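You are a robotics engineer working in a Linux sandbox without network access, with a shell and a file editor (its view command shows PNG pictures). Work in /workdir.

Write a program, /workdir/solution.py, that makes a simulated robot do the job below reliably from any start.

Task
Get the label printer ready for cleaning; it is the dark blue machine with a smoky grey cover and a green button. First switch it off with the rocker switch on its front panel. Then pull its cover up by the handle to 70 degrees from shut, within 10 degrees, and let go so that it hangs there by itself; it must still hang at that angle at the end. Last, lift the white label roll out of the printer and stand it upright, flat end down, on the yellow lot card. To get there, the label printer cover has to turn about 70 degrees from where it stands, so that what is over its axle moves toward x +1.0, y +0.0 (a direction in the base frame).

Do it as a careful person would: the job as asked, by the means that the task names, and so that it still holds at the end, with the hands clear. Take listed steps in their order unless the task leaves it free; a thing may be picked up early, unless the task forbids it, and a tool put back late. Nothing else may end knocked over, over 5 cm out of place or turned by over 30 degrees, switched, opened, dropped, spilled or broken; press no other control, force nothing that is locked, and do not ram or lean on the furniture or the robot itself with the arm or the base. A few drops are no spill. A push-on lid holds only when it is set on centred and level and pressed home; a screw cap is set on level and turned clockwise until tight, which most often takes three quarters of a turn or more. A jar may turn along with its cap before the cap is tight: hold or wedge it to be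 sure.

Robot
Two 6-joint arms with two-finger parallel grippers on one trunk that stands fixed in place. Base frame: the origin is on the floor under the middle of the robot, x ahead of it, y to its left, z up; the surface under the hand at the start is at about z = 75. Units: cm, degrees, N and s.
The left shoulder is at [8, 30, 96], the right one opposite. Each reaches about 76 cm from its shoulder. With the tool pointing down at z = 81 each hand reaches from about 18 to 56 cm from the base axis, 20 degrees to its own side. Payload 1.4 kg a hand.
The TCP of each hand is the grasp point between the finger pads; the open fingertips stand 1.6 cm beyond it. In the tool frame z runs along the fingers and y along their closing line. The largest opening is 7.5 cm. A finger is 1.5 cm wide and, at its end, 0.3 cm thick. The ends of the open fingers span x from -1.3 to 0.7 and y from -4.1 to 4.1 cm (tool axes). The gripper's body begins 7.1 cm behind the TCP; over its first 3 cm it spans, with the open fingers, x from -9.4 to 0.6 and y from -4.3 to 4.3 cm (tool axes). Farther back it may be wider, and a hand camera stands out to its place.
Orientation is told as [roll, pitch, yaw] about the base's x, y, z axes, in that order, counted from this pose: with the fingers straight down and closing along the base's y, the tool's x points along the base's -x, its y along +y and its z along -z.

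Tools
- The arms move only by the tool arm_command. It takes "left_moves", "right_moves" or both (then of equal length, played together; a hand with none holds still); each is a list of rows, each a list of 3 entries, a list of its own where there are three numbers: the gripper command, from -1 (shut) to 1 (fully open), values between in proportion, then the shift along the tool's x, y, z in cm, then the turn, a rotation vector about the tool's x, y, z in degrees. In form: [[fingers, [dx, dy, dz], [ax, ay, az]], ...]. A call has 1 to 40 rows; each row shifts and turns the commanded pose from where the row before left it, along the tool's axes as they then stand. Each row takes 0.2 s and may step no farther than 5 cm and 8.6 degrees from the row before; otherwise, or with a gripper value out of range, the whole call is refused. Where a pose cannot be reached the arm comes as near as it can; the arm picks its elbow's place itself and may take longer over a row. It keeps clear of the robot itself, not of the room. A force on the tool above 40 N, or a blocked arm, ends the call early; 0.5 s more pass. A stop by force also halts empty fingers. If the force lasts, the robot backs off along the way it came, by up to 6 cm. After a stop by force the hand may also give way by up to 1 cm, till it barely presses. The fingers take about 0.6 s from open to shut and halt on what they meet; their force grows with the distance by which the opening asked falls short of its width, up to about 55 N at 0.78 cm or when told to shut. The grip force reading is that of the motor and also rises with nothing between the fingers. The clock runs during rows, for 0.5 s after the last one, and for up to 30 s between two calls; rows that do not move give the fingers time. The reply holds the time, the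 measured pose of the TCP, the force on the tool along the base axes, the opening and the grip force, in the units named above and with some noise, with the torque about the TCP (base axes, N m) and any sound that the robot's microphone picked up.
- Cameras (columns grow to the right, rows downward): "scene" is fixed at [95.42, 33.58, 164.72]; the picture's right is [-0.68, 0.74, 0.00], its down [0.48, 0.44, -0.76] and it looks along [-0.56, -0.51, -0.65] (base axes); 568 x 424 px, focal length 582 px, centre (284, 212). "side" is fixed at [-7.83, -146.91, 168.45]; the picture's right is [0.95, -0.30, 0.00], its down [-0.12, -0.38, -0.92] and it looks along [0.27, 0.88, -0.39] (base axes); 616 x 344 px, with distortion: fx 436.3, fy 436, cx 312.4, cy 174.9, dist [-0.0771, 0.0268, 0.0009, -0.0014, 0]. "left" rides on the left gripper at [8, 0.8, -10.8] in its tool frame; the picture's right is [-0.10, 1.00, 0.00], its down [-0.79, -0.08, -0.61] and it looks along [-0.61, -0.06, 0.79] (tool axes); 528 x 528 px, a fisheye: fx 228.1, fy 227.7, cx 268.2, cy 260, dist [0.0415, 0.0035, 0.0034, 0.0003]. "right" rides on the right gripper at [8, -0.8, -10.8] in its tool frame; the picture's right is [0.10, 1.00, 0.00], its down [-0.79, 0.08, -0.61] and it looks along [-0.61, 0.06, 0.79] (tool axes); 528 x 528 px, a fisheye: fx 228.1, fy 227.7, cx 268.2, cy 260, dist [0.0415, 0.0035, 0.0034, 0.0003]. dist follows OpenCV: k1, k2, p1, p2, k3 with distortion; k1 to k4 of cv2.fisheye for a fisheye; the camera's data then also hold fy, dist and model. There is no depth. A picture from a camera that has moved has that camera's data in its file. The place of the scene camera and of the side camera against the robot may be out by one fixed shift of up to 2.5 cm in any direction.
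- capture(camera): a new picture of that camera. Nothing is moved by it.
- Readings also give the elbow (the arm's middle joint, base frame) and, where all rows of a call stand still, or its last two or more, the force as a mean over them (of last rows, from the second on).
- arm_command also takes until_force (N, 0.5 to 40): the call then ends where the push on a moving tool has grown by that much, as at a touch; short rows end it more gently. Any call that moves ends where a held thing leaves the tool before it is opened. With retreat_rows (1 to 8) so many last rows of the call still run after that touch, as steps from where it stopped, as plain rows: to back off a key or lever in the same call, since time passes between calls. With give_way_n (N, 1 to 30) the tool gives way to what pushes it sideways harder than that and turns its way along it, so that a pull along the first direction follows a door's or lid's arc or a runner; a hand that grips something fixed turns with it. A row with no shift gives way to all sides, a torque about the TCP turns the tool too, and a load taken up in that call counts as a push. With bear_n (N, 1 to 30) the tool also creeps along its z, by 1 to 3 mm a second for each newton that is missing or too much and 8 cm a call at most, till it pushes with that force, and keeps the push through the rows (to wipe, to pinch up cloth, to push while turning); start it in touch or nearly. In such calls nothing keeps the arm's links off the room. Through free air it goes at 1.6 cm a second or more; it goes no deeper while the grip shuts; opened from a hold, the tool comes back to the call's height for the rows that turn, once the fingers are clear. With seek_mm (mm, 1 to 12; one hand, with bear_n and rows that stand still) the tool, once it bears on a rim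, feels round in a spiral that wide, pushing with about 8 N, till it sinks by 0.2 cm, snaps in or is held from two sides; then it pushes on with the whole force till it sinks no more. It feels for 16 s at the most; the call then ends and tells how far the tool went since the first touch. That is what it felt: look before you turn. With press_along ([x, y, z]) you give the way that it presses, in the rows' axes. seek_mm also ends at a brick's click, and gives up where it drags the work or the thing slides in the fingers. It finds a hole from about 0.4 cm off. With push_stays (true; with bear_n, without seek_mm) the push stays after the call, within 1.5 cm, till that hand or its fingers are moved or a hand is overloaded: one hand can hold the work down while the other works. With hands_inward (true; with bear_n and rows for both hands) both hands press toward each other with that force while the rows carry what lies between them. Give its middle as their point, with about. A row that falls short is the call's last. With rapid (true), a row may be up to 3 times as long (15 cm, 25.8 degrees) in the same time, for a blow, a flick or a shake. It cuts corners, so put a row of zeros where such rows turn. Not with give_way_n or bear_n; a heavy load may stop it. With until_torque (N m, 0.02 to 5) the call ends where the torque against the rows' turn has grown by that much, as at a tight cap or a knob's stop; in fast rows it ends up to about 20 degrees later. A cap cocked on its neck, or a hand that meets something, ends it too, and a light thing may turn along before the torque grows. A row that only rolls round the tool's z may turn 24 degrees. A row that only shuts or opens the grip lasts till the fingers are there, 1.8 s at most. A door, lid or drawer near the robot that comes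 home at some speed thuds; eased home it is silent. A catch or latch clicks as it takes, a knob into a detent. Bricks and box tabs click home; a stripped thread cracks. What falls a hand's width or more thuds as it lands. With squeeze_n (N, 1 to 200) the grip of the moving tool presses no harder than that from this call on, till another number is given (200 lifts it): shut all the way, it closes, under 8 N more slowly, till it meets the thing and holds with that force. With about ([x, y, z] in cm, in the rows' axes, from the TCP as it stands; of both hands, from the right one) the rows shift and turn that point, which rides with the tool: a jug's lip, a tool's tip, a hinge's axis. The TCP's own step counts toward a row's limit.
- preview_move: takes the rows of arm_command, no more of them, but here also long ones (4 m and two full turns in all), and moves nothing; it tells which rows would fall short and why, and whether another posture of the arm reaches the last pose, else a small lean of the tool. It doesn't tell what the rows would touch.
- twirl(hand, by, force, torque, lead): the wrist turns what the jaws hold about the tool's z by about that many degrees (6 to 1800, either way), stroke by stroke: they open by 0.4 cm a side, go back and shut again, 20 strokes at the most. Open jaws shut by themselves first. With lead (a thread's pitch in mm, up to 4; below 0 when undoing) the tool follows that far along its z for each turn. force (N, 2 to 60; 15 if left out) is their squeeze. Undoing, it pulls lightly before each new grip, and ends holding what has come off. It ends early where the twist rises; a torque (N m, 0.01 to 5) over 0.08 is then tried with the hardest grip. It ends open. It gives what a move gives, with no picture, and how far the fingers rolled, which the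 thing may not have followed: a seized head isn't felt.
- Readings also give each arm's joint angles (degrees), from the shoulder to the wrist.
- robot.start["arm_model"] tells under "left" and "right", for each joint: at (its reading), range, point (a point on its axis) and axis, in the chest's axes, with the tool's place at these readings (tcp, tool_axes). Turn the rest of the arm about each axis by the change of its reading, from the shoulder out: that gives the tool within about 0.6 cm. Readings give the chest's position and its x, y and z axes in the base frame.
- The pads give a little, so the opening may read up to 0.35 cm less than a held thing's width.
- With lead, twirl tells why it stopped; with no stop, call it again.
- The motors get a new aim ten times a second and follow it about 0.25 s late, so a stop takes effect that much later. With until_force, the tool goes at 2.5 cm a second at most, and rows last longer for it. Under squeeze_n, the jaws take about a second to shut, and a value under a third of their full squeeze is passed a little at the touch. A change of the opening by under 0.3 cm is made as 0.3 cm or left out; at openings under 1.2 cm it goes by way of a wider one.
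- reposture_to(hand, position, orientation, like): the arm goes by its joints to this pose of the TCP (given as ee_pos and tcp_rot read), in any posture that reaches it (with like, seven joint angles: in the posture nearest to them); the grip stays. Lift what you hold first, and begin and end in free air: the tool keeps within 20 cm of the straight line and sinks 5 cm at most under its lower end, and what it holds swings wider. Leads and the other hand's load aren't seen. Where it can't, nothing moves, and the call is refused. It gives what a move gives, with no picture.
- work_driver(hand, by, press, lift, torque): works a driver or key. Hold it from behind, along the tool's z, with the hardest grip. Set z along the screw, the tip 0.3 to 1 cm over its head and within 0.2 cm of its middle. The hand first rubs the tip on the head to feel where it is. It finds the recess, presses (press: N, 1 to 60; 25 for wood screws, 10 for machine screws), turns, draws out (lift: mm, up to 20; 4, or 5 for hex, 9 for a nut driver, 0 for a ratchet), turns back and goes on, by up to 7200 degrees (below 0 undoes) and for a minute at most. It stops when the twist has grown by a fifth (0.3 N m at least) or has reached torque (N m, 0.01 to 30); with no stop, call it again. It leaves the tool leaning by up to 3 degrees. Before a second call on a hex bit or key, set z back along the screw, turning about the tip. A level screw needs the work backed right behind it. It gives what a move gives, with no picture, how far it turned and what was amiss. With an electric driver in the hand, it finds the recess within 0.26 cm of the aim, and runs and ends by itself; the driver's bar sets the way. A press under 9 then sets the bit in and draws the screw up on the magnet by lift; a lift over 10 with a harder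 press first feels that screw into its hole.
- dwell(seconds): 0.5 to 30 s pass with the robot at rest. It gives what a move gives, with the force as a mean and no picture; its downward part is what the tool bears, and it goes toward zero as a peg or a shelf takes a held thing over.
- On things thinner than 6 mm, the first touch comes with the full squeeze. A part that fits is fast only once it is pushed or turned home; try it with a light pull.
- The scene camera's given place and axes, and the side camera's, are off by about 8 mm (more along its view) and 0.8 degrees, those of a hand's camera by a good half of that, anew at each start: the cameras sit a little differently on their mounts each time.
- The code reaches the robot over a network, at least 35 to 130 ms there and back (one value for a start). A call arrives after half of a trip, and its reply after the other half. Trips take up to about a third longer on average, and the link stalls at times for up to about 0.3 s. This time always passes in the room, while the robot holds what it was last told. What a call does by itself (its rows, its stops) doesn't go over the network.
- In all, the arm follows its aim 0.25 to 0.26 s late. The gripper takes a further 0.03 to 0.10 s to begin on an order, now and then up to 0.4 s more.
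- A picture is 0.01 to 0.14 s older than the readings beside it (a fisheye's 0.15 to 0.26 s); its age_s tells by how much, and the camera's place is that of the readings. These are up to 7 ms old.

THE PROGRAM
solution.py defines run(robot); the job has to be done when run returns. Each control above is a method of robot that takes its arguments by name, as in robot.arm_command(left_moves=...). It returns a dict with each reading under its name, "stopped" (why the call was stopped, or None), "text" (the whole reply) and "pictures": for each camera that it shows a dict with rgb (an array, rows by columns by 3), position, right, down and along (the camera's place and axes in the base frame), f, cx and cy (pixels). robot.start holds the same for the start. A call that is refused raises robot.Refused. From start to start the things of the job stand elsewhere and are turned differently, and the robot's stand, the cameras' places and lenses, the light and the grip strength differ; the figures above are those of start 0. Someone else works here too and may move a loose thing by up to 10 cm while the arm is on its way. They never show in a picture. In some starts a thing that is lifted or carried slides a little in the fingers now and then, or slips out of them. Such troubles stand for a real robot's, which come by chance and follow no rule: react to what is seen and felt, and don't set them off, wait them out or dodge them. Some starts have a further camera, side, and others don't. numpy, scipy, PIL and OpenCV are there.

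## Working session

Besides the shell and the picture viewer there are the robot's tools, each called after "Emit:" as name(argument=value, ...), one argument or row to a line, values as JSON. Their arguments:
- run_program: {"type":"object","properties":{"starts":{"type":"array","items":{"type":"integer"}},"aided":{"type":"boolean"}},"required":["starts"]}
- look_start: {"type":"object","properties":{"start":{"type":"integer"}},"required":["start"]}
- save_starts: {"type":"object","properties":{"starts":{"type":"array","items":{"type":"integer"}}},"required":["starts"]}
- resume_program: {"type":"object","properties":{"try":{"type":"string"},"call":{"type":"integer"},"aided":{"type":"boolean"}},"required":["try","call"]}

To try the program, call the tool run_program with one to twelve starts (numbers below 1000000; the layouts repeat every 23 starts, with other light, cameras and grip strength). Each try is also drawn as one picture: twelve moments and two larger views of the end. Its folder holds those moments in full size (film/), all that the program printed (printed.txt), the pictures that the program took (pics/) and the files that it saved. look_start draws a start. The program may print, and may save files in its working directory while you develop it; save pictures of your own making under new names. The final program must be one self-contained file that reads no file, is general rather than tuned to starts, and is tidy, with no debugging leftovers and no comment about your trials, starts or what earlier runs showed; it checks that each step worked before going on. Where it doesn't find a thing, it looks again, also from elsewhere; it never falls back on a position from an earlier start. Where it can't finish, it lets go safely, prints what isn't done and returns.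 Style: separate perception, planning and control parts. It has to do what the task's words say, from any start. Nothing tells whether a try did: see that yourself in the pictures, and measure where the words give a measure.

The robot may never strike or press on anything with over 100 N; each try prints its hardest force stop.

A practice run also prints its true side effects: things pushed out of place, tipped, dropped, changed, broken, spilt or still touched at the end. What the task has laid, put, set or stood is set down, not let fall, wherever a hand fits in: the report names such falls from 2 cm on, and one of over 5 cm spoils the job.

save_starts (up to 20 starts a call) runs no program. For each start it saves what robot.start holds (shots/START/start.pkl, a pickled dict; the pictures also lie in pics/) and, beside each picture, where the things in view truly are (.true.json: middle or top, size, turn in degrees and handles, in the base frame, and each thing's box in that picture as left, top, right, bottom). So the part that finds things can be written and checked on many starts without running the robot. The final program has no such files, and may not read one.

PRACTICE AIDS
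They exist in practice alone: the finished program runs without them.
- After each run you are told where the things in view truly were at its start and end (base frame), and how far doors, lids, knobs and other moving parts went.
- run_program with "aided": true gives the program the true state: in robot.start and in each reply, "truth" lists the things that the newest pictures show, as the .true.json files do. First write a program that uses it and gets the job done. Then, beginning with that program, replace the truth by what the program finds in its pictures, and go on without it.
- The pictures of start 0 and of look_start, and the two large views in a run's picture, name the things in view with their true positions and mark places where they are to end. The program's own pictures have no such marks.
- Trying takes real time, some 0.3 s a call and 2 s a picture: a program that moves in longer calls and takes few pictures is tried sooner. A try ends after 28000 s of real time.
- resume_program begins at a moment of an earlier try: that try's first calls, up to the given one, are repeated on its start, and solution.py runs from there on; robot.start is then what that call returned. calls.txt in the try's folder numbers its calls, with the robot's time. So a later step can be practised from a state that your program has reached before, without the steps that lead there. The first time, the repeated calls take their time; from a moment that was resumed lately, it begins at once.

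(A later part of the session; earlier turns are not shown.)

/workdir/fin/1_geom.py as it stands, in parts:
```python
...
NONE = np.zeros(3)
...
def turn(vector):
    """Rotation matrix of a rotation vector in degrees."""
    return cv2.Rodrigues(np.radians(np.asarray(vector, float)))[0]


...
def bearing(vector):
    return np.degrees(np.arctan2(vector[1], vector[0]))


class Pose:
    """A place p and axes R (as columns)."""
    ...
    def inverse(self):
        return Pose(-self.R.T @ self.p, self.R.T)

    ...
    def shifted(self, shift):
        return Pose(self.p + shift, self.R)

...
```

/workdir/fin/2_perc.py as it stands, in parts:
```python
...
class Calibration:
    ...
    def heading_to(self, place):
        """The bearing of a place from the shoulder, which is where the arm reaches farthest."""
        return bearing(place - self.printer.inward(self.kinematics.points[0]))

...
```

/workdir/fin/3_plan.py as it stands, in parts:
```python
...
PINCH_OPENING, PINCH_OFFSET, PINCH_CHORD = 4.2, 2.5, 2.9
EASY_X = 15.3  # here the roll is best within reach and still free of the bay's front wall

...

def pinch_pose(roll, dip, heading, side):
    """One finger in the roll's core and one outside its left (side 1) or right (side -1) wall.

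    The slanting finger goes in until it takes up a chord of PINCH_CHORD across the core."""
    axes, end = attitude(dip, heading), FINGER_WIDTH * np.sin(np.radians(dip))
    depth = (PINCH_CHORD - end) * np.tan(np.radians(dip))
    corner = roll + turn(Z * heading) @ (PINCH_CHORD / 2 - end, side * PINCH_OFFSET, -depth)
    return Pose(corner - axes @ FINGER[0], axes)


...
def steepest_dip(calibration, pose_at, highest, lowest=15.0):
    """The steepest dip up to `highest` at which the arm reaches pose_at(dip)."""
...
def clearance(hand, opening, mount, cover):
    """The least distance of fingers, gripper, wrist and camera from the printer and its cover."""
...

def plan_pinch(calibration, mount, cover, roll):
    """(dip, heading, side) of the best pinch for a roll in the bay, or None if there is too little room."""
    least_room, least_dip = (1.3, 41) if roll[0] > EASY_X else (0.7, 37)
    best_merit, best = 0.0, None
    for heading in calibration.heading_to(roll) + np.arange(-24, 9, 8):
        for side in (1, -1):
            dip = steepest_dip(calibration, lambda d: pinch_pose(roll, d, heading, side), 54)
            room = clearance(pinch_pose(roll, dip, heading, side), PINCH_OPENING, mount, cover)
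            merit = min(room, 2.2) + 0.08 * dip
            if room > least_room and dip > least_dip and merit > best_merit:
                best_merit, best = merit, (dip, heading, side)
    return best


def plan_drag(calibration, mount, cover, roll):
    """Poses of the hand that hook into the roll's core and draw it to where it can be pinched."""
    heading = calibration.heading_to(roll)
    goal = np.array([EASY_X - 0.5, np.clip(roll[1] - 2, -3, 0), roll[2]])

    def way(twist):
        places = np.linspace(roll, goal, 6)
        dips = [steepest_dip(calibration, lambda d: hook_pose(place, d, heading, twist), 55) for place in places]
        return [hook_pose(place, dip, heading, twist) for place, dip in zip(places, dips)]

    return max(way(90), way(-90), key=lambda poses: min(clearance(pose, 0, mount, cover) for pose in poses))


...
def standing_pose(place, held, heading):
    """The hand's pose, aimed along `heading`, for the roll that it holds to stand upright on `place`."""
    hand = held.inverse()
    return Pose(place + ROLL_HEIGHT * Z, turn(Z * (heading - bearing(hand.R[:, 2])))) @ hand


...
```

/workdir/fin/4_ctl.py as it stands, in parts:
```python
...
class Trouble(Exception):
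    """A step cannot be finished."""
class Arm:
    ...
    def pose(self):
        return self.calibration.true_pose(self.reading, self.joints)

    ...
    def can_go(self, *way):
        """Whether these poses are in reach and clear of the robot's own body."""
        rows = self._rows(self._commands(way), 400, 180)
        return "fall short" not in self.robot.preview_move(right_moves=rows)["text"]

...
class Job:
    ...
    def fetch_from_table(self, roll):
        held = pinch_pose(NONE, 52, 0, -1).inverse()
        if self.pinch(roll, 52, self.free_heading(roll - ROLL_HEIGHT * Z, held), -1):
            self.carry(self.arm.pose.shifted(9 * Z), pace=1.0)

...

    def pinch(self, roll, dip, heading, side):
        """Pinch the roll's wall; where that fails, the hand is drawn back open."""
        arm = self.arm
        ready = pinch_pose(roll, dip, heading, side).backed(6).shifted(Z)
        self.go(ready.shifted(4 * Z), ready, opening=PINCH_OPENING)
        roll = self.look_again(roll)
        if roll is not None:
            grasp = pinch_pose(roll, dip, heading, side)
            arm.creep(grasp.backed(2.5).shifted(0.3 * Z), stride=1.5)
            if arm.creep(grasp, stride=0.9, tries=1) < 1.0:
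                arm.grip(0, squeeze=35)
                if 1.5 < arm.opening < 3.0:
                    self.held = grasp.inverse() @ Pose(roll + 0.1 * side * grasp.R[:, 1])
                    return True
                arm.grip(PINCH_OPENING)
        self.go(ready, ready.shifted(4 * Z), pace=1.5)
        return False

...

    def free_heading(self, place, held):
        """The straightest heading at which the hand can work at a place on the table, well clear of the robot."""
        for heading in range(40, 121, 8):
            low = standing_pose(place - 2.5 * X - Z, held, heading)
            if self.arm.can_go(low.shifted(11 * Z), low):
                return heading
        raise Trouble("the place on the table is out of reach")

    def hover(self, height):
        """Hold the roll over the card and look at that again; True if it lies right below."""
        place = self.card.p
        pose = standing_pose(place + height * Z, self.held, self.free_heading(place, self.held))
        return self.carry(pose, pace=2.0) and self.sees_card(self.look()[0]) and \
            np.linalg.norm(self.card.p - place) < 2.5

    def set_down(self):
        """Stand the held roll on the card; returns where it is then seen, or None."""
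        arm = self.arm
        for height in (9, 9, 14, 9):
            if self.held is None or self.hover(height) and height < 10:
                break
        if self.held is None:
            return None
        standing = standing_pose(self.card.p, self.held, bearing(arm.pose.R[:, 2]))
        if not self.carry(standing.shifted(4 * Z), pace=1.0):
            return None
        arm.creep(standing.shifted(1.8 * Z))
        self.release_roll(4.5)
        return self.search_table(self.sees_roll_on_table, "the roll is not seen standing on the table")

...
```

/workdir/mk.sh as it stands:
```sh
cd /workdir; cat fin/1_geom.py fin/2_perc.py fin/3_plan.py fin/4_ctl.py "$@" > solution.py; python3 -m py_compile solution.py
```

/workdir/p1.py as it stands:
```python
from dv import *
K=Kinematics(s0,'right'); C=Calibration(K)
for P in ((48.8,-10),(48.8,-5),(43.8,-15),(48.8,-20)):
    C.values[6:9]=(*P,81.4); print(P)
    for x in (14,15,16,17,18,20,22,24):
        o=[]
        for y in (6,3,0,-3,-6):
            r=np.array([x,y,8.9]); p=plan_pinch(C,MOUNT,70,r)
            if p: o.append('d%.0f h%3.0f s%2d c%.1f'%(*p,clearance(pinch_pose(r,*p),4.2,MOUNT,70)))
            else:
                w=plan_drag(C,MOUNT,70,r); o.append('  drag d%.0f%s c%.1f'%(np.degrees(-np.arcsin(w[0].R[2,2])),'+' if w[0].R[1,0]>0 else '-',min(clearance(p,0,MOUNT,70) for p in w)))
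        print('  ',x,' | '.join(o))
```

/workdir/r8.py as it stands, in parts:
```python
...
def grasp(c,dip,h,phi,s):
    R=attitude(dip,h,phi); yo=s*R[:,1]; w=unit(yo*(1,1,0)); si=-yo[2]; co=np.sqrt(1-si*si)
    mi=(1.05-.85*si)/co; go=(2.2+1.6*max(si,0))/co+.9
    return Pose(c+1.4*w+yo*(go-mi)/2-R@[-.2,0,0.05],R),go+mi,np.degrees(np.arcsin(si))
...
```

```bash
cd /workdir; python3 - <<'E'
s=open('fin/3_plan.py').read()
s=s.replace('''def pinch_pose(roll, dip, heading, side):
    """One finger in the roll's core and one outside its left (side 1) or right (side -1) wall.

    The slanting finger goes in until it takes up a chord of PINCH_CHORD across the core."""''','''def pinch_pose(roll, dip, heading):
    """One finger in the roll's core and one outside its right wall, which keeps the hand clear of the robot later.

    The slanting finger goes in until it takes up a chord of PINCH_CHORD across the core."""''')
s=s.replace("side * PINCH_OFFSET, -depth)","-PINCH_OFFSET, -depth)")
a=s.index("def plan_pinch"); b=s.index("def plan_drag")
s=s[:a]+'''def plan_pinch(calibration, mount, cover, roll):
    """(dip, heading) of the best pinch for a roll in the bay, or None if there is too little room."""
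    least_room, least_dip = (0.7, 37) if roll[0] < EASY_X and abs(roll[1]) < 2 else (1.3, 41)
    best_merit, best = 0.0, None
    for heading in calibration.heading_to(roll) + np.arange(0, -25, -8):
        dip = steepest_dip(calibration, lambda d: pinch_pose(roll, d, heading), 54)
        room = clearance(pinch_pose(roll, dip, heading), PINCH_OPENING, mount, cover)
        merit = min(room, 2.2) + 0.08 * dip
        if room > least_room and dip > least_dip and merit > best_merit:
            best_merit, best = merit, (dip, heading)
    return best


'''+s[b:]
s=s.replace("goal = np.array([EASY_X - 0.5, np.clip(roll[1] - 2, -3, 0), roll[2]])","goal = np.array([EASY_X - 0.5, -0.15 * roll[1], roll[2]])")
open('fin/3_plan.py','w').write(s)
s=open('fin/4_ctl.py').read()
s=s.replace("held = pinch_pose(NONE, 52, 0, -1).inverse()","held = pinch_pose(NONE, 52, 0).inverse()")
s=s.replace("held), -1):","held)):")
s=s.replace("def pinch(self, roll, dip, heading, side):","def pinch(self, roll, dip, heading):")
s=s.replace("pinch_pose(roll, dip, heading, side)","pinch_pose(roll, dip, heading)")
s=s.replace("Pose(roll + 0.1 * side * grasp.R[:, 1])","Pose(roll + turn(Z * heading) @ PINCH_DRIFT)")
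a=s.index("    def free_heading"); b=s.index("    def hover")
s=s[:a]+'''    def free_heading(self, place, held):
        """The straightest heading at which the hand can work at a place on the table, clear of the robot."""
        for margin, headings in ((1.2, range(40, 77, 4)), (0.0, range(68, 93, 4))):
            for heading in headings:
                low = standing_pose(place - margin * X - Z, held, heading)
                if self.arm.can_go(low.shifted(11 * Z), low):
                    return heading
        raise Trouble("the place on the table is out of reach")

'''+s[b:]
s=s.replace("standing = standing_pose(self.card.p, self.held, bearing(arm.pose.R[:, 2]))","standing = standing_pose(self.card.p, self.held, self.free_heading(self.card.p, self.held))")
open('fin/4_ctl.py','w').write(s)
s=open('fin/3_plan.py').read()
s=s.replace("EASY_X = 15.3","PINCH_DRIFT = np.array([0.6, -0.1, 0.0])  # the slanting pad shifts the roll this way as it grips\nEASY_X = 15.3")
open('fin/3_plan.py','w').write(s)
E
sed -i "s/'d%.0f h%3.0f s%2d c%.1f'/'d%.0f h%3.0f c%.1f   '/" p1.py; python3 p1.py; bash mk.sh dbg.py
```

```text
(48.8, -10)
   14   drag d55+ c1.1 | d54 h 14 c1.3    | d54 h 11 c1.3    |   drag d55+ c1.0 |   drag d55- c0.6
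   15 d50 h 16 c1.9    | d52 h 14 c2.0    | d54 h 19 c2.1    |   drag d55+ c1.4 |   drag d55- c0.8
   16 d47 h  8 c2.3    | d50 h  5 c2.6    | d53 h 11 c2.3    |   drag d55+ c1.4 |   drag d55- c0.8
   17 d45 h  7 c1.9    | d47 h -3 c2.3    | d50 h  2 c2.3    |   drag d55+ c1.4 |   drag d55- c0.8
   18 d42 h -1 c1.5    | d45 h -3 c1.8    | d47 h -6 c1.9    |   drag d55+ c1.4 |   drag d55- c0.8
   20   drag d47+ c1.5 |   drag d50+ c1.4 |   drag d52+ c1.4 |   drag d54+ c1.4 |   drag d55- c0.9
   22   drag d42+ c1.5 |   drag d45+ c1.4 |   drag d48+ c1.4 |   drag d49+ c1.3 |   drag d51- c0.9
   24   drag d37+ c1.5 |   drag d40+ c1.0 |   drag d42+ c0.8 |   drag d44+ c0.8 |   drag d46- c0.9
(48.8, -5)
   14   drag d55+ c1.1 |   drag d55+ c1.1 | d53 h 16 c1.3    |   drag d55+ c1.0 |   drag d55- c0.4
   15 d44 h 20 c1.6    | d48 h 18 c1.8    | d50 h 15 c1.9    |   drag d55+ c1.4 |   drag d55- c0.8
   16 d42 h 12 c1.3    | d45 h  9 c1.9    | d49 h  7 c2.5    |   drag d55+ c1.4 |   drag d55- c0.8
   17   drag d49+ c1.6 | d43 h  9 c1.5    | d46 h  7 c2.0    |   drag d55+ c1.4 |   drag d55- c0.8
   18   drag d46+ c1.2 |   drag d49+ c1.5 | d43 h -2 c1.5    |   drag d55+ c1.4 |   drag d55- c0.8
   20   drag d42+ c1.5 |   drag d45+ c1.3 |   drag d48+ c1.5 |   drag d51+ c1.4 |   drag d53- c0.8
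   22   drag d37+ c1.5 |   drag d40+ c0.7 |   drag d43+ c0.9 |   drag d46+ c0.9 |   drag d48- c0.8
   24   drag d31+ c1.3 |   drag d35+ c0.4 |   drag d38- c0.8 |   drag d41- c0.8 |   drag d43- c0.8
(43.8, -15)
   14 d54 h 14 c1.3    | d54 h 11 c1.3    | d54 h  8 c1.3    |   drag d55+ c0.9 |   drag d55- c0.8
   15 d54 h 14 c2.1    | d54 h 19 c2.1    | d54 h 16 c2.1    |   drag d55+ c1.3 |   drag d55- c1.0
   16 d54 h  5 c2.8    | d54 h 10 c2.3    | d54 h  8 c2.7    |   drag d55+ c1.3 |   drag d55- c1.0
   17 d54 h -3 c2.5    | d54 h  2 c2.2    | d54 h -1 c2.5    |   drag d55+ c1.3 |   drag d55- c1.0
   18 d54 h -3 c1.7    | d54 h -6 c1.8    | d54 h -9 c1.8    |   drag d55+ c1.3 |   drag d55- c1.0
   20   drag d55+ c1.4 |   drag d55+ c1.4 |   drag d55+ c1.4 |   drag d55+ c1.3 |   drag d55- c1.0
   22   drag d55+ c1.4 |   drag d55+ c1.4 |   drag d55+ c1.4 |   drag d55+ c1.3 |   drag d55- c1.0
   24   drag d54- c0.8 |   drag d55- c0.8 |   drag d55+ c1.0 |   drag d55+ c1.3 |   drag d55- c1.0
(48.8, -20)
   14   drag d55+ c1.0 | d54 h 13 c1.3    | d54 h 10 c1.3    |   drag d55+ c0.9 |   drag d55- c0.8
   15 d54 h 15 c2.1    | d54 h 13 c2.1    | d54 h 10 c2.0    |   drag d55+ c1.3 |   drag d55- c1.3
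   16 d54 h  7 c2.7    | d54 h  4 c2.8    | d54 h 10 c2.4    |   drag d55+ c1.3 |   drag d55- c1.3
   17 d53 h -1 c2.5    | d54 h -4 c2.7    | d54 h  1 c2.3    |   drag d55+ c1.3 |   drag d55- c1.3
   18 d50 h -9 c1.8    | d53 h -4 c1.8    | d54 h -7 c1.8    |   drag d55+ c1.3 |   drag d55- c1.3
   20   drag d54+ c1.4 |   drag d55+ c1.3 |   drag d55+ c1.3 |   drag d55+ c1.3 |   drag d55- c1.3
   22   drag d50+ c1.4 |   drag d51+ c1.3 |   drag d53+ c1.3 |   drag d54+ c1.3 |   drag d54- c1.3
   24   drag d45+ c1.3 |   drag d47+ c1.3 |   drag d48+ c1.3 |   drag d49+ c1.3 |   drag d49- c1.3
```

Emit:
run_program(
  starts=[3,4,5,6,7,8,10,11],
  aided=true,
)

```text
start 3: the program ran to its end; ended at 145 s after 112 calls; force stops 0; side effects: none; picture: runs/019_start3/film.png
truly, at the start (base frame, cm): label printer power switch middle [48.2, -1.2, 82.8], turned to 50.0 degrees (shut 0.0, open 50.0); label printer cover middle [67.9, -10.0, 92.8], turned to -0.0 degrees (shut 0.0, open 100.0); lot card middle [29.0, -7.0, 75.0], turned -85.0 degrees; date coder heat switch middle [47.3, 34.0, 81.8], turned to -0.0 degrees (shut 0.0, open 50.0); check weigher power switch middle [49.2, -37.2, 82.8], turned to 50.0 degrees (shut 0.0, open 50.0); pre-inked stamp middle [35.0, -21.0, 78.9], turned -90.0 degrees; label printer print button middle [49.0, -17.8, 82.9], slid to -0.0 (shut 0.0, open 0.5); packing list middle [32.0, 20.0, 75.0], its own corners [[23.9, 10.0, 75.0], [38.6, 9.0, 75.0], [40.1, 30.0, 75.0], [25.4, 31.0, 75.0]], 100% lying open; sample pouch middle [32.0, 52.0, 75.2]; check weigher tare button middle [50.0, -58.0, 82.9], slid to -0.0 (shut 0.0, open 0.5); check weigher pan middle [65.5, -48.0, 86.8], slid to -0.0 (shut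 -0.3, open 1.1); pouch sealer time dial middle [47.9, 62.0, 82.2], turned to 0.0 degrees (shut 0.0, open 120.0); date coder arm middle [70.0, 24.0, 105.8], turned to -0.0 degrees (shut 0.0, open 34.0); pouch sealer power switch middle [48.2, 69.5, 82.8], turned to 50.0 degrees (shut 0.0, open 50.0); sample pouch middle [32.0, 68.0, 75.2]; code scanner power switch middle [49.2, -72.0, 82.8], turned to 50.0 degrees (shut 0.0, open 50.0)
truly, at the end (base frame, cm): label printer power switch middle [47.3, -1.2, 81.8], turned to -0.0 degrees (shut 0.0, open 50.0); label printer cover middle [75.5, -10.0, 101.7], turned to 68.9 degrees (shut 0.0, open 100.0); started label roll middle [29.5, -6.4, 77.8], turned -172.0 degrees; lot card middle [29.6, -6.5, 75.0], turned -85.0 degrees; date coder heat switch middle [47.3, 34.0, 81.8], turned to -0.0 degrees (shut 0.0, open 50.0); packing list middle [32.0, 20.0, 75.0], its own corners [[23.9, 10.0, 75.0], [38.6, 9.0, 75.0], [40.1, 30.0, 75.0], [25.4, 31.0, 75.0]], 100% lying open; label printer print button middle [49.0, -17.8, 82.9], slid to -0.0 (shut 0.0, open 0.5); sample pouch middle [32.0, 52.0, 75.2]; pre-inked stamp middle [35.0, -21.0, 78.9], turned -90.0 degrees; pouch sealer time dial middle [47.9, 62.0, 82.2], turned to 0.0 degrees (shut 0.0, open 120.0); date coder arm middle [70.0, 24.0, 105.8], turned to -0.0 degrees (shut 0.0, open 34.0); check weigher power switch middle [49.2, -37.2, 82.8], turned to 50.0 degrees (shut 0.0, open 50.0); pouch sealer power switch middle [48.2, 69.5, 82.8], turned to 50.0 degrees (shut 0.0, open 50.0); sample pouch middle [32.0, 68.0, 75.2]
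truly, parts that move: label printer power switch turns from 0 (shut) to 50 (open) degrees: 50 at the start, -0 to 50 on the way, -0 at the end; label printer cover turns from 0 (shut) to 100 (open) degrees: -0 at the start, -0 to 69.2 on the way, 68.9 at the end; date coder heat switch turns from 0 (shut) to 50 (open) degrees: -0 at the start, -0 to -0 on the way, -0 at the end; check weigher power switch turns from 0 (shut) to 50 (open) degrees: 50 at the start, 50 to 50 on the way, 50 at the end; label printer print button slides from 0 (shut) to 5 (open) mm: -0 at the start, -0 to -0 on the way, -0 at the end; check weigher tare button slides from 0 (shut) to 5 (open) mm: -0 at the start, -0 to -0 on the way, -0 at the end; check weigher pan slides from -3 (shut) to 11 (open) mm: -0 at the start, -0 to -0 on the way, -0 at the end; pouch sealer time dial turns from 0 (shut) to 120 (open) degrees: 0 at the start, 0 to 0 on the way, 0 at the end
The printer is off, its cover hangs at 71 degrees and the roll stands on the lot card.

start 4: the program ran to its end; ended at 140 s after 119 calls; force stops 0; side effects: none; picture: runs/019_start4/film.png
truly, at the start (base frame, cm): label printer power switch middle [43.2, -11.2, 82.8], turned to 50.0 degrees (shut 0.0, open 50.0); label printer cover middle [62.9, -20.0, 92.8], turned to -0.0 degrees (shut 0.0, open 100.0); lot card middle [24.0, -17.0, 75.0], turned -85.0 degrees; label printer print button middle [44.0, -27.8, 82.9], slid to -0.0 (shut 0.0, open 0.5); date coder heat switch middle [42.3, 24.0, 81.8], turned to -0.0 degrees (shut 0.0, open 50.0); pre-inked stamp middle [30.0, -31.0, 78.9], turned -90.0 degrees; check weigher power switch middle [44.2, -47.2, 82.8], turned to 50.0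 degrees (shut 0.0, open 50.0); sample pouch middle [27.0, 42.0, 75.2]; pouch sealer time dial middle [42.9, 52.0, 82.2], turned to 0.0 degrees (shut 0.0, open 120.0); packing list middle [27.0, 10.0, 75.0], its own corners [[18.9, 0.0, 75.0], [33.6, -1.0, 75.0], [35.1, 20.0, 75.0], [20.4, 21.0, 75.0]], 100% lying open; pouch sealer power switch middle [43.2, 59.5, 82.8], turned to 50.0 degrees (shut 0.0, open 50.0); sample pouch middle [27.0, 58.0, 75.2]; pouch sealer arm middle [62.4, 55.0, 96.4], turned to -0.0 degrees (shut 0.0, open 32.0); date coder arm middle [65.0, 14.0, 105.8], turned to -0.0 degrees (shut 0.0, open 34.0); check weigher pan middle [60.5, -58.0, 86.8], slid to -0.0 (shut -0.3, open 1.1); check weigher tare button middle [45.0, -68.0, 82.9], slid to -0.0 (shut 0.0, open 0.5)
truly, at the end (base frame, cm): label printer power switch middle [42.3, -11.2, 81.8], turned to -0.0 degrees (shut 0.0, open 50.0); label printer cover middle [70.5, -20.0, 101.7], turned to 68.9 degrees (shut 0.0, open 100.0); started label roll middle [24.2, -17.2, 77.8], turned 162.0 degrees; lot card middle [24.0, -17.0, 75.0], turned -85.0 degrees; date coder heat switch middle [42.3, 24.0, 81.8], turned to -0.0 degrees (shut 0.0, open 50.0); sample pouch middle [27.0, 42.0, 75.2]; pouch sealer time dial middle [42.9, 52.0, 82.2], turned to 0.0 degrees (shut 0.0, open 120.0); label printer print button middle [44.0, -27.8, 82.9], slid to -0.0 (shut 0.0, open 0.5); packing list middle [27.0, 10.0, 75.0], its own corners [[18.9, 0.0, 75.0], [33.6, -1.0, 75.0], [35.1, 20.0, 75.0], [20.4, 21.0, 75.0]], 100% lying open; pouch sealer power switch middle [43.2, 59.5, 82.8], turned to 50.0 degrees (shut 0.0, open 50.0); pre-inked stamp middle [30.0, -31.0, 78.9], turned -90.0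 degrees; sample pouch middle [27.0, 58.0, 75.2]; pouch sealer arm middle [62.4, 55.0, 96.4], turned to -0.0 degrees (shut 0.0, open 32.0); date coder arm middle [65.0, 14.0, 105.8], turned to -0.0 degrees (shut 0.0, open 34.0); check weigher power switch middle [44.2, -47.2, 82.8], turned to 50.0 degrees (shut 0.0, open 50.0)
truly, parts that move: label printer power switch turns from 0 (shut) to 50 (open) degrees: 50 at the start, -0 to 50 on the way, -0 at the end; label printer cover turns from 0 (shut) to 100 (open) degrees: -0 at the start, -0 to 69.1 on the way, 68.9 at the end; label printer print button slides from 0 (shut) to 5 (open) mm: -0 at the start, -0 to -0 on the way, -0 at the end; date coder heat switch turns from 0 (shut) to 50 (open) degrees: -0 at the start, -0 to -0 on the way, -0 at the end; check weigher power switch turns from 0 (shut) to 50 (open) degrees: 50 at the start, 50 to 50 on the way, 50 at the end; pouch sealer time dial turns from 0 (shut) to 120 (open) degrees: 0 at the start, 0 to 0 on the way, 0 at the end; pouch sealer power switch turns from 0 (shut) to 50 (open) degrees: 50 at the start, 50 to 50 on the way, 50 at the end; pouch sealer arm turns from 0 (shut) to 32 (open) degrees: -0 at the start, -0 to -0 on the way, -0 at the end
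The printer is off, its cover hangs at 69 degrees and the roll stands on the lot card.

start 5: the program ran to its end; ended at 213 s after 155 calls; force stops 0; side effects: none; picture: runs/019_start5/film.png
truly, at the start (base frame, cm): label printer power switch middle [48.2, -1.2, 82.8], turned to 50.0 degrees (shut 0.0, open 50.0); label printer cover middle [67.9, -10.0, 92.8], turned to -0.0 degrees (shut 0.0, open 100.0); lot card middle [29.0, -7.0, 75.0], turned -85.0 degrees; date coder heat switch middle [47.3, 34.0, 81.8], turned to -0.0 degrees (shut 0.0, open 50.0); check weigher power switch middle [49.2, -37.2, 82.8], turned to 50.0 degrees (shut 0.0, open 50.0); pre-inked stamp middle [35.0, -21.0, 78.9], turned -90.0 degrees; label printer print button middle [49.0, -17.8, 82.9], slid to -0.0 (shut 0.0, open 0.5); packing list middle [32.0, 20.0, 75.0], its own corners [[23.9, 10.0, 75.0], [38.6, 9.0, 75.0], [40.1, 30.0, 75.0], [25.4, 31.0, 75.0]], 100% lying open; sample pouch middle [32.0, 52.0, 75.2]; check weigher tare button middle [50.0, -58.0, 82.9], slid to -0.0 (shut 0.0, open 0.5); check weigher pan middle [65.5, -48.0, 86.8], slid to -0.0 (shut -0.3, open 1.1); pouch sealer time dial middle [47.9, 62.0, 82.2], turned to 0.0 degrees (shut 0.0, open 120.0); date coder arm middle [70.0, 24.0, 105.8], turned to -0.0 degrees (shut 0.0, open 34.0); pouch sealer power switch middle [48.2, 69.5, 82.8], turned to 50.0 degrees (shut 0.0, open 50.0); sample pouch middle [32.0, 68.0, 75.2]; code scanner power switch middle [49.2, -72.0, 82.8], turned to 50.0 degrees (shut 0.0, open 50.0)
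truly, at the end (base frame, cm): label printer power switch middle [47.3, -1.2, 81.8], turned to -0.0 degrees (shut 0.0, open 50.0); label printer cover middle [75.4, -10.0, 101.7], turned to 68.5 degrees (shut 0.0, open 100.0); started label roll middle [29.0, -6.9, 77.8], turned 14.0 degrees; lot card middle [28.9, -7.1, 75.0], turned -85.0 degrees; date coder heat switch middle [47.3, 34.0, 81.8], turned to -0.0 degrees (shut 0.0, open 50.0); packing list middle [32.0, 20.0, 75.0], its own corners [[23.9, 10.0, 75.0], [38.6, 9.0, 75.0], [40.1, 30.0, 75.0], [25.4, 31.0, 75.0]], 100% lying open; label printer print button middle [49.0, -17.8, 82.9], slid to -0.0 (shut 0.0, open 0.5); sample pouch middle [32.0, 52.0, 75.2]; pre-inked stamp middle [35.0, -21.0, 78.9], turned -90.0 degrees; pouch sealer time dial middle [47.9, 62.0, 82.2], turned to 0.0 degrees (shut 0.0, open 120.0); date coder arm middle [70.0, 24.0, 105.8], turned to -0.0 degrees (shut 0.0, open 34.0); check weigher power switch middle [49.2, -37.2, 82.8], turned to 50.0 degrees (shut 0.0, open 50.0); pouch sealer power switch middle [48.2, 69.5, 82.8], turned to 50.0 degrees (shut 0.0, open 50.0); sample pouch middle [32.0, 68.0, 75.2]
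truly, parts that move: label printer power switch turns from 0 (shut) to 50 (open) degrees: 50 at the start, -0 to 50 on the way, -0 at the end; label printer cover turns from 0 (shut) to 100 (open) degrees: -0 at the start, -0 to 68.8 on the way, 68.5 at the end; date coder heat switch turns from 0 (shut) to 50 (open) degrees: -0 at the start, -0 to -0 on the way, -0 at the end; check weigher power switch turns from 0 (shut) to 50 (open) degrees: 50 at the start, 50 to 50 on the way, 50 at the end; label printer print button slides from 0 (shut) to 5 (open) mm: -0 at the start, -0 to -0 on the way, -0 at the end; check weigher tare button slides from 0 (shut) to 5 (open) mm: -0 at the start, -0 to -0 on the way, -0 at the end; check weigher pan slides from -3 (shut) to 11 (open) mm: -0 at the start, -0 to -0 on the way, -0 at the end; pouch sealer time dial turns from 0 (shut) to 120 (open) degrees: 0 at the start, 0 to 0 on the way, 0 at the end
The printer is off, its cover hangs at 69 degrees and the roll stands on the lot card.

start 6: the program ran to its end; ended at 131 s after 100 calls; force stops 0; side effects: none; picture: runs/019_start6/film.png
truly, at the start (base frame, cm): label printer power switch middle [48.2, -1.2, 82.8], turned to 50.0 degrees (shut 0.0, open 50.0); label printer cover middle [67.9, -10.0, 92.8], turned to -0.0 degrees (shut 0.0, open 100.0); lot card middle [29.0, -7.0, 75.0], turned -85.0 degrees; date coder heat switch middle [47.3, 34.0, 81.8], turned to -0.0 degrees (shut 0.0, open 50.0); check weigher power switch middle [49.2, -37.2, 82.8], turned to 50.0 degrees (shut 0.0, open 50.0); pre-inked stamp middle [35.0, -21.0, 78.9], turned -90.0 degrees; label printer print button middle [49.0, -17.8, 82.9], slid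 to -0.0 (shut 0.0, open 0.5); packing list middle [32.0, 20.0, 75.0], its own corners [[23.9, 10.0, 75.0], [38.6, 9.0, 75.0], [40.1, 30.0, 75.0], [25.4, 31.0, 75.0]], 100% lying open; sample pouch middle [32.0, 52.0, 75.2]; check weigher tare button middle [50.0, -58.0, 82.9], slid to -0.0 (shut 0.0, open 0.5); check weigher pan middle [65.5, -48.0, 86.8], slid to -0.0 (shut -0.3, open 1.1); pouch sealer time dial middle [47.9, 62.0, 82.2], turned to 0.0 degrees (shut 0.0, open 120.0); date coder arm middle [70.0, 24.0, 105.8], turned to -0.0 degrees (shut 0.0, open 34.0); pouch sealer power switch middle [48.2, 69.5, 82.8], turned to 50.0 degrees (shut 0.0, open 50.0); sample pouch middle [32.0, 68.0, 75.2]; code scanner power switch middle [49.2, -72.0, 82.8], turned to 50.0 degrees (shut 0.0, open 50.0)
truly, at the end (base frame, cm): label printer power switch middle [47.3, -1.2, 81.8], turned to -0.0 degrees (shut 0.0, open 50.0); label printer cover middle [75.8, -10.0, 101.8], turned to 70.4 degrees (shut 0.0, open 100.0); started label roll middle [64.8, -9.9, 87.5], turned 126.0 degrees; lot card middle [29.0, -7.0, 75.0], turned -85.0 degrees; date coder heat switch middle [47.3, 34.0, 81.8], turned to -0.0 degrees (shut 0.0, open 50.0); packing list middle [32.0, 20.0, 75.0], its own corners [[23.9, 10.0, 75.0], [38.6, 9.0, 75.0], [40.1, 30.0, 75.0], [25.4, 31.0, 75.0]], 100% lying open; label printer print button middle [49.0, -17.8, 82.9], slid to -0.0 (shut 0.0, open 0.5); sample pouch middle [32.0, 52.0, 75.2]; check weigher power switch middle [49.2, -37.2, 82.8], turned to 50.0 degrees (shut 0.0, open 50.0); pouch sealer time dial middle [47.9, 62.0, 82.2], turned to 0.0 degrees (shut 0.0, open 120.0); pre-inked stamp middle [35.0, -21.0, 78.9], turned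 -90.0 degrees; date coder arm middle [70.0, 24.0, 105.8], turned to -0.0 degrees (shut 0.0, open 34.0); check weigher pan middle [65.5, -48.0, 86.8], slid to -0.0 (shut -0.3, open 1.1); weighing cup middle [87.0, -26.5, 79.0], turned -90.0 degrees; pouch sealer power switch middle [48.2, 69.5, 82.8], turned to 50.0 degrees (shut 0.0, open 50.0); sample pouch middle [32.0, 68.0, 75.2]
truly, parts that move: label printer power switch turns from 0 (shut) to 50 (open) degrees: 50 at the start, -0 to 50 on the way, -0 at the end; label printer cover turns from 0 (shut) to 100 (open) degrees: -0 at the start, -0 to 70.9 on the way, 70.4 at the end; date coder heat switch turns from 0 (shut) to 50 (open) degrees: -0 at the start, -0 to -0 on the way, -0 at the end; check weigher power switch turns from 0 (shut) to 50 (open) degrees: 50 at the start, 50 to 50 on the way, 50 at the end; label printer print button slides from 0 (shut) to 5 (open) mm: -0 at the start, -0 to -0 on the way, -0 at the end; check weigher tare button slides from 0 (shut) to 5 (open) mm: -0 at the start, -0 to -0 on the way, -0 at the end; check weigher pan slides from -3 (shut) to 11 (open) mm: -0 at the start, -0 to -0 on the way, -0 at the end; pouch sealer time dial turns from 0 (shut) to 120 (open) degrees: 0 at the start, 0 to 0 on the way, 0 at the end
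Stopped: the arm did not get where it had to go
Not done: standing the roll on the lot card; making sure that the cover still hangs at its angle

start 7: the program ran to its end; ended at 196 s after 139 calls; force stops 0; side effects: none; picture: runs/019_start7/film.png
truly, at the start (base frame, cm): label printer power switch middle [48.2, -1.2, 82.8], turned to 50.0 degrees (shut 0.0, open 50.0); label printer cover middle [67.9, -10.0, 92.8], turned to -0.0 degrees (shut 0.0, open 100.0); lot card middle [29.0, -7.0, 75.0], turned -85.0 degrees; date coder heat switch middle [47.3, 34.0, 81.8], turned to -0.0 degrees (shut 0.0, open 50.0); check weigher power switch middle [49.2, -37.2, 82.8], turned to 50.0 degrees (shut 0.0, open 50.0); pre-inked stamp middle [35.0, -21.0, 78.9], turned -90.0 degrees; label printer print button middle [49.0, -17.8, 82.9], slid to -0.0 (shut 0.0, open 0.5); packing list middle [32.0, 20.0, 75.0], its own corners [[23.9, 10.0, 75.0], [38.6, 9.0, 75.0], [40.1, 30.0, 75.0], [25.4, 31.0, 75.0]], 100% lying open; sample pouch middle [32.0, 52.0, 75.2]; check weigher tare button middle [50.0, -58.0, 82.9], slid to -0.0 (shut 0.0, open 0.5); check weigher pan middle [65.5, -48.0, 86.8], slid to -0.0 (shut -0.3, open 1.1); pouch sealer time dial middle [47.9, 62.0, 82.2], turned to 0.0 degrees (shut 0.0, open 120.0); date coder arm middle [70.0, 24.0, 105.8], turned to -0.0 degrees (shut 0.0, open 34.0); pouch sealer power switch middle [48.2, 69.5, 82.8], turned to 50.0 degrees (shut 0.0, open 50.0); sample pouch middle [32.0, 68.0, 75.2]; code scanner power switch middle [49.2, -72.0, 82.8], turned to 50.0 degrees (shut 0.0, open 50.0)
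truly, at the end (base frame, cm): label printer power switch middle [47.3, -1.2, 81.8], turned to -0.0 degrees (shut 0.0, open 50.0); label printer cover middle [75.5, -10.0, 101.7], turned to 69.1 degrees (shut 0.0, open 100.0); started label roll middle [29.5, -6.7, 77.8], turned 153.0 degrees; lot card middle [29.2, -6.8, 75.0], turned -85.0 degrees; date coder heat switch middle [47.3, 34.0, 81.8], turned to -0.0 degrees (shut 0.0, open 50.0); packing list middle [32.0, 20.0, 75.0], its own corners [[23.9, 10.0, 75.0], [38.6, 9.0, 75.0], [40.1, 30.0, 75.0], [25.4, 31.0, 75.0]], 100% lying open; label printer print button middle [49.0, -17.8, 82.9], slid to -0.0 (shut 0.0, open 0.5); sample pouch middle [32.0, 52.0, 75.2]; pre-inked stamp middle [35.0, -21.0, 78.9], turned -90.0 degrees; pouch sealer time dial middle [47.9, 62.0, 82.2], turned to 0.0 degrees (shut 0.0, open 120.0); date coder arm middle [70.0, 24.0, 105.8], turned to -0.0 degrees (shut 0.0, open 34.0); check weigher power switch middle [49.2, -37.2, 82.8], turned to 50.0 degrees (shut 0.0, open 50.0); pouch sealer power switch middle [48.2, 69.5, 82.8], turned to 50.0 degrees (shut 0.0, open 50.0); sample pouch middle [32.0, 68.0, 75.2]
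truly, parts that move: label printer power switch turns from 0 (shut) to 50 (open) degrees: 50 at the start, -0 to 50 on the way, -0 at the end; label printer cover turns from 0 (shut) to 100 (open) degrees: -0 at the start, -0 to 69.4 on the way, 69.1 at the end; date coder heat switch turns from 0 (shut) to 50 (open) degrees: -0 at the start, -0 to -0 on the way, -0 at the end; check weigher power switch turns from 0 (shut) to 50 (open) degrees: 50 at the start, 50 to 50 on the way, 50 at the end; label printer print button slides from 0 (shut) to 5 (open) mm: -0 at the start, -0 to -0 on the way, -0 at the end; check weigher tare button slides from 0 (shut) to 5 (open) mm: -0 at the start, -0 to -0 on the way, -0 at the end; check weigher pan slides from -3 (shut) to 11 (open) mm: -0 at the start, -0 to -0 on the way, -0 at the end; pouch sealer time dial turns from 0 (shut) to 120 (open) degrees: 0 at the start, 0 to 0 on the way, 0 at the end
The printer is off, its cover hangs at 70 degrees and the roll stands on the lot card.

start 8: the program ran to its end; ended at 171 s after 131 calls; force stops 0; side effects: none; picture: runs/019_start8/film.png
truly, at the start (base frame, cm): label printer power switch middle [48.2, -6.2, 82.8], turned to 50.0 degrees (shut 0.0, open 50.0); label printer cover middle [67.9, -15.0, 92.8], turned to -0.0 degrees (shut 0.0, open 100.0); lot card middle [29.0, -12.0, 75.0], turned -85.0 degrees; date coder heat switch middle [47.3, 29.0, 81.8], turned to -0.0 degrees (shut 0.0, open 50.0); pre-inked stamp middle [35.0, -26.0, 78.9], turned -90.0 degrees; label printer print button middle [49.0, -22.8, 82.9], slid to -0.0 (shut 0.0, open 0.5); packing list middle [32.0, 15.0, 75.0], its own corners [[23.9, 5.0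, 75.0], [38.6, 4.0, 75.0], [40.1, 25.0, 75.0], [25.4, 26.0, 75.0]], 100% lying open; sample pouch middle [32.0, 47.0, 75.2]; pouch sealer time dial middle [47.9, 57.0, 82.2], turned to 0.0 degrees (shut 0.0, open 120.0); check weigher pan middle [65.5, -53.0, 86.8], slid to -0.0 (shut -0.3, open 1.1); check weigher tare button middle [50.0, -63.0, 82.9], slid to -0.0 (shut 0.0, open 0.5); pouch sealer power switch middle [48.2, 64.5, 82.8], turned to 50.0 degrees (shut 0.0, open 50.0); date coder arm middle [70.0, 19.0, 105.8], turned to -0.0 degrees (shut 0.0, open 34.0); sample pouch middle [32.0, 63.0, 75.2]; pouch sealer arm middle [67.4, 60.0, 96.4], turned to -0.0 degrees (shut 0.0, open 32.0)
truly, at the end (base frame, cm): label printer power switch middle [47.3, -6.2, 81.8], turned to -0.0 degrees (shut 0.0, open 50.0); label printer cover middle [75.4, -15.0, 101.7], turned to 68.4 degrees (shut 0.0, open 100.0); started label roll middle [29.2, -11.8, 77.8], turned -13.0 degrees; lot card middle [29.3, -11.8, 75.0], turned -85.0 degrees; date coder heat switch middle [47.3, 29.0, 81.8], turned to -0.0 degrees (shut 0.0, open 50.0); packing list middle [32.0, 15.0, 75.0], its own corners [[23.9, 5.0, 75.0], [38.6, 4.0, 75.0], [40.1, 25.0, 75.0], [25.4, 26.0, 75.0]], 100% lying open; sample pouch middle [32.0, 47.0, 75.2]; label printer print button middle [49.0, -22.8, 82.9], slid to -0.0 (shut 0.0, open 0.5); pouch sealer time dial middle [47.9, 57.0, 82.2], turned to 0.0 degrees (shut 0.0, open 120.0); pre-inked stamp middle [35.0, -26.0, 78.9], turned -90.0 degrees; pouch sealer power switch middle [48.2, 64.5, 82.8], turned to 50.0 degrees (shut 0.0, open 50.0); sample pouch middle [32.0, 63.0, 75.2]; date coder arm middle [70.0, 19.0, 105.8], turned to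 -0.0 degrees (shut 0.0, open 34.0); check weigher power switch middle [49.2, -42.2, 82.8], turned to 50.0 degrees (shut 0.0, open 50.0); pouch sealer arm middle [67.4, 60.0, 96.4], turned to -0.0 degrees (shut 0.0, open 32.0)
truly, parts that move: label printer power switch turns from 0 (shut) to 50 (open) degrees: 50 at the start, -0 to 50 on the way, -0 at the end; label printer cover turns from 0 (shut) to 100 (open) degrees: -0 at the start, -0 to 68.9 on the way, 68.4 at the end; date coder heat switch turns from 0 (shut) to 50 (open) degrees: -0 at the start, -0 to -0 on the way, -0 at the end; label printer print button slides from 0 (shut) to 5 (open) mm: -0 at the start, -0 to -0 on the way, -0 at the end; pouch sealer time dial turns from 0 (shut) to 120 (open) degrees: 0 at the start, 0 to 0 on the way, 0 at the end; check weigher pan slides from -3 (shut) to 11 (open) mm: -0 at the start, -0 to -0 on the way, -0 at the end; check weigher tare button slides from 0 (shut) to 5 (open) mm: -0 at the start, -0 to -0 on the way, -0 at the end; pouch sealer power switch turns from 0 (shut) to 50 (open) degrees: 50 at the start, 50 to 50 on the way, 50 at the end
The printer is off, its cover hangs at 68 degrees and the roll stands on the lot card.

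start 10: the program ran to its end; ended at 222 s after 168 calls; force stops 0; side effects: none; picture: runs/019_start10/film.png
truly, at the start (base frame, cm): label printer power switch middle [48.2, 3.8, 82.8], turned to 50.0 degrees (shut 0.0, open 50.0); label printer cover middle [67.9, -5.0, 92.8], turned to -0.0 degrees (shut 0.0, open 100.0); lot card middle [29.0, -2.0, 75.0], turned -85.0 degrees; check weigher power switch middle [49.2, -32.2, 82.8], turned to 50.0 degrees (shut 0.0, open 50.0); date coder heat switch middle [47.3, 39.0, 81.8], turned to -0.0 degrees (shut 0.0, open 50.0); packing list middle [32.0, 25.0, 75.0], its own corners [[23.9, 15.0, 75.0], [38.6, 14.0, 75.0], [40.1, 35.0, 75.0], [25.4, 36.0, 75.0]], 100% lying open; pre-inked stamp middle [35.0, -16.0, 78.9], turned -90.0 degrees; label printer print button middle [49.0, -12.8, 82.9], slid to -0.0 (shut 0.0, open 0.5); check weigher tare button middle [50.0, -53.0, 82.9], slid to -0.0 (shut 0.0, open 0.5); check weigher pan middle [65.5, -43.0, 86.8], slid to -0.0 (shut -0.3, open 1.1); sample pouch middle [32.0, 57.0, 75.2]; date coder arm middle [70.0, 29.0, 105.8], turned to -0.0 degrees (shut 0.0, open 34.0); pouch sealer time dial middle [47.9, 67.0, 82.2], turned to 0.0 degrees (shut 0.0, open 120.0); code scanner power switch middle [49.2, -67.0, 82.8], turned to 50.0 degrees (shut 0.0, open 50.0)
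truly, at the end (base frame, cm): label printer power switch middle [47.3, 3.8, 81.8], turned to -0.0 degrees (shut 0.0, open 50.0); label printer cover middle [75.5, -5.0, 101.7], turned to 68.8 degrees (shut 0.0, open 100.0); started label roll middle [29.2, -1.4, 77.8], turned -161.0 degrees; lot card middle [29.2, -1.7, 75.0], turned -85.0 degrees; date coder heat switch middle [47.3, 39.0, 81.8], turned to -0.0 degrees (shut 0.0, open 50.0); packing list middle [32.0, 25.0, 75.0], its own corners [[23.9, 15.0, 75.0], [38.6, 14.0, 75.0], [40.1, 35.0, 75.0], [25.4, 36.0, 75.0]], 100% lying open; label printer print button middle [49.0, -12.8, 82.9], slid to -0.0 (shut 0.0, open 0.5); sample pouch middle [32.0, 57.0, 75.2]; pre-inked stamp middle [35.0, -16.0, 78.9], turned -90.0 degrees; date coder arm middle [70.0, 29.0, 105.8], turned to -0.0 degrees (shut 0.0, open 34.0); check weigher power switch middle [49.2, -32.2, 82.8], turned to 50.0 degrees (shut 0.0, open 50.0); pouch sealer time dial middle [47.9, 67.0, 82.2], turned to 0.0 degrees (shut 0.0, open 120.0)
truly, parts that move: label printer power switch turns from 0 (shut) to 50 (open) degrees: 50 at the start, -0 to 50 on the way, -0 at the end; label printer cover turns from 0 (shut) to 100 (open) degrees: -0 at the start, -0 to 69 on the way, 68.8 at the end; check weigher power switch turns from 0 (shut) to 50 (open) degrees: 50 at the start, 50 to 50 on the way, 50 at the end; date coder heat switch turns from 0 (shut) to 50 (open) degrees: -0 at the start, -0 to -0 on the way, -0 at the end; label printer print button slides from 0 (shut) to 5 (open) mm: -0 at the start, -0 to -0 on the way, -0 at the end; check weigher tare button slides from 0 (shut) to 5 (open) mm: -0 at the start, -0 to -0 on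 the way, -0 at the end; check weigher pan slides from -3 (shut) to 11 (open) mm: -0 at the start, -0 to -0 on the way, -0 at the end; date coder arm turns from 0 (shut) to 34 (open) degrees: -0 at the start, -0 to -0 on the way, -0 at the end
The printer is off, its cover hangs at 72 degrees and the roll stands on the lot card.

start 11: the program ran to its end; ended at 140 s after 118 calls; force stops 0; side effects: none; picture: runs/019_start11/film.png
truly, at the start (base frame, cm): label printer power switch middle [43.2, -6.2, 82.8], turned to 50.0 degrees (shut 0.0, open 50.0); label printer cover middle [62.9, -15.0, 92.8], turned to -0.0 degrees (shut 0.0, open 100.0); lot card middle [24.0, -12.0, 75.0], turned -85.0 degrees; date coder heat switch middle [42.3, 29.0, 81.8], turned to -0.0 degrees (shut 0.0, open 50.0); label printer print button middle [44.0, -22.8, 82.9], slid to -0.0 (shut 0.0, open 0.5); check weigher power switch middle [44.2, -42.2, 82.8], turned to 50.0 degrees (shut 0.0, open 50.0); pre-inked stamp middle [30.0, -26.0, 78.9], turned -90.0 degrees; packing list middle [27.0, 15.0, 75.0], its own corners [[18.9, 5.0, 75.0], [33.6, 4.0, 75.0], [35.1, 25.0, 75.0], [20.4, 26.0, 75.0]], 100% lying open; sample pouch middle [27.0, 47.0, 75.2]; pouch sealer time dial middle [42.9, 57.0, 82.2], turned to 0.0 degrees (shut 0.0, open 120.0); check weigher pan middle [60.5, -53.0, 86.8], slid to -0.0 (shut -0.3, open 1.1); date coder arm middle [65.0, 19.0, 105.8], turned to -0.0 degrees (shut 0.0, open 34.0); check weigher tare button middle [45.0, -63.0, 82.9], slid to -0.0 (shut 0.0, open 0.5); pouch sealer power switch middle [43.2, 64.5, 82.8], turned to 50.0 degrees (shut 0.0, open 50.0); sample pouch middle [27.0, 63.0, 75.2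]; pouch sealer arm middle [62.4, 60.0, 96.4], turned to -0.0 degrees (shut 0.0, open 32.0)
truly, at the end (base frame, cm): label printer power switch middle [42.3, -6.2, 81.8], turned to -0.0 degrees (shut 0.0, open 50.0); label printer cover middle [70.5, -15.0, 101.7], turned to 69.2 degrees (shut 0.0, open 100.0); started label roll middle [24.3, -11.8, 77.8], turned 36.0 degrees; lot card middle [24.0, -12.0, 75.0], turned -85.0 degrees; date coder heat switch middle [42.3, 29.0, 81.8], turned to -0.0 degrees (shut 0.0, open 50.0); packing list middle [27.0, 15.0, 75.0], its own corners [[18.9, 5.0, 75.0], [33.6, 4.0, 75.0], [35.1, 25.0, 75.0], [20.4, 26.0, 75.0]], 100% lying open; sample pouch middle [27.0, 47.0, 75.2]; label printer print button middle [44.0, -22.8, 82.9], slid to -0.0 (shut 0.0, open 0.5); pouch sealer time dial middle [42.9, 57.0, 82.2], turned to 0.0 degrees (shut 0.0, open 120.0); pre-inked stamp middle [30.0, -26.0, 78.9], turned -90.0 degrees; date coder arm middle [65.0, 19.0, 105.8], turned to -0.0 degrees (shut 0.0, open 34.0); pouch sealer power switch middle [43.2, 64.5, 82.8], turned to 50.0 degrees (shut 0.0, open 50.0); check weigher power switch middle [44.2, -42.2, 82.8], turned to 50.0 degrees (shut 0.0, open 50.0); sample pouch middle [27.0, 63.0, 75.2]; pouch sealer arm middle [62.4, 60.0, 96.4], turned to -0.0 degrees (shut 0.0, open 32.0)
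truly, parts that move: label printer power switch turns from 0 (shut) to 50 (open) degrees: 50 at the start, -0 to 50 on the way, -0 at the end; label printer cover turns from 0 (shut) to 100 (open) degrees: -0 at the start, -0 to 69.4 on the way, 69.2 at the end; date coder heat switch turns from 0 (shut) to 50 (open) degrees: -0 at the start, -0 to -0 on the way, -0 at the end; label printer print button slides from 0 (shut) to 5 (open) mm: -0 at the start, -0 to -0 on the way, -0 at the end; check weigher power switch turns from 0 (shut) to 50 (open) degrees: 50 at the start, 50 to 50 on the way, 50 at the end; pouch sealer time dial turns from 0 (shut) to 120 (open) degrees: 0 at the start, 0 to 0 on the way, 0 at the end; check weigher pan slides from -3 (shut) to 11 (open) mm: -0 at the start, -0 to -0 on the way, -0 at the end; date coder arm turns from 0 (shut) to 34 (open) degrees: -0 at the start, -0 to -0 on the way, -0 at the end
The printer is off, its cover hangs at 70 degrees and the roll stands on the lot card.
```

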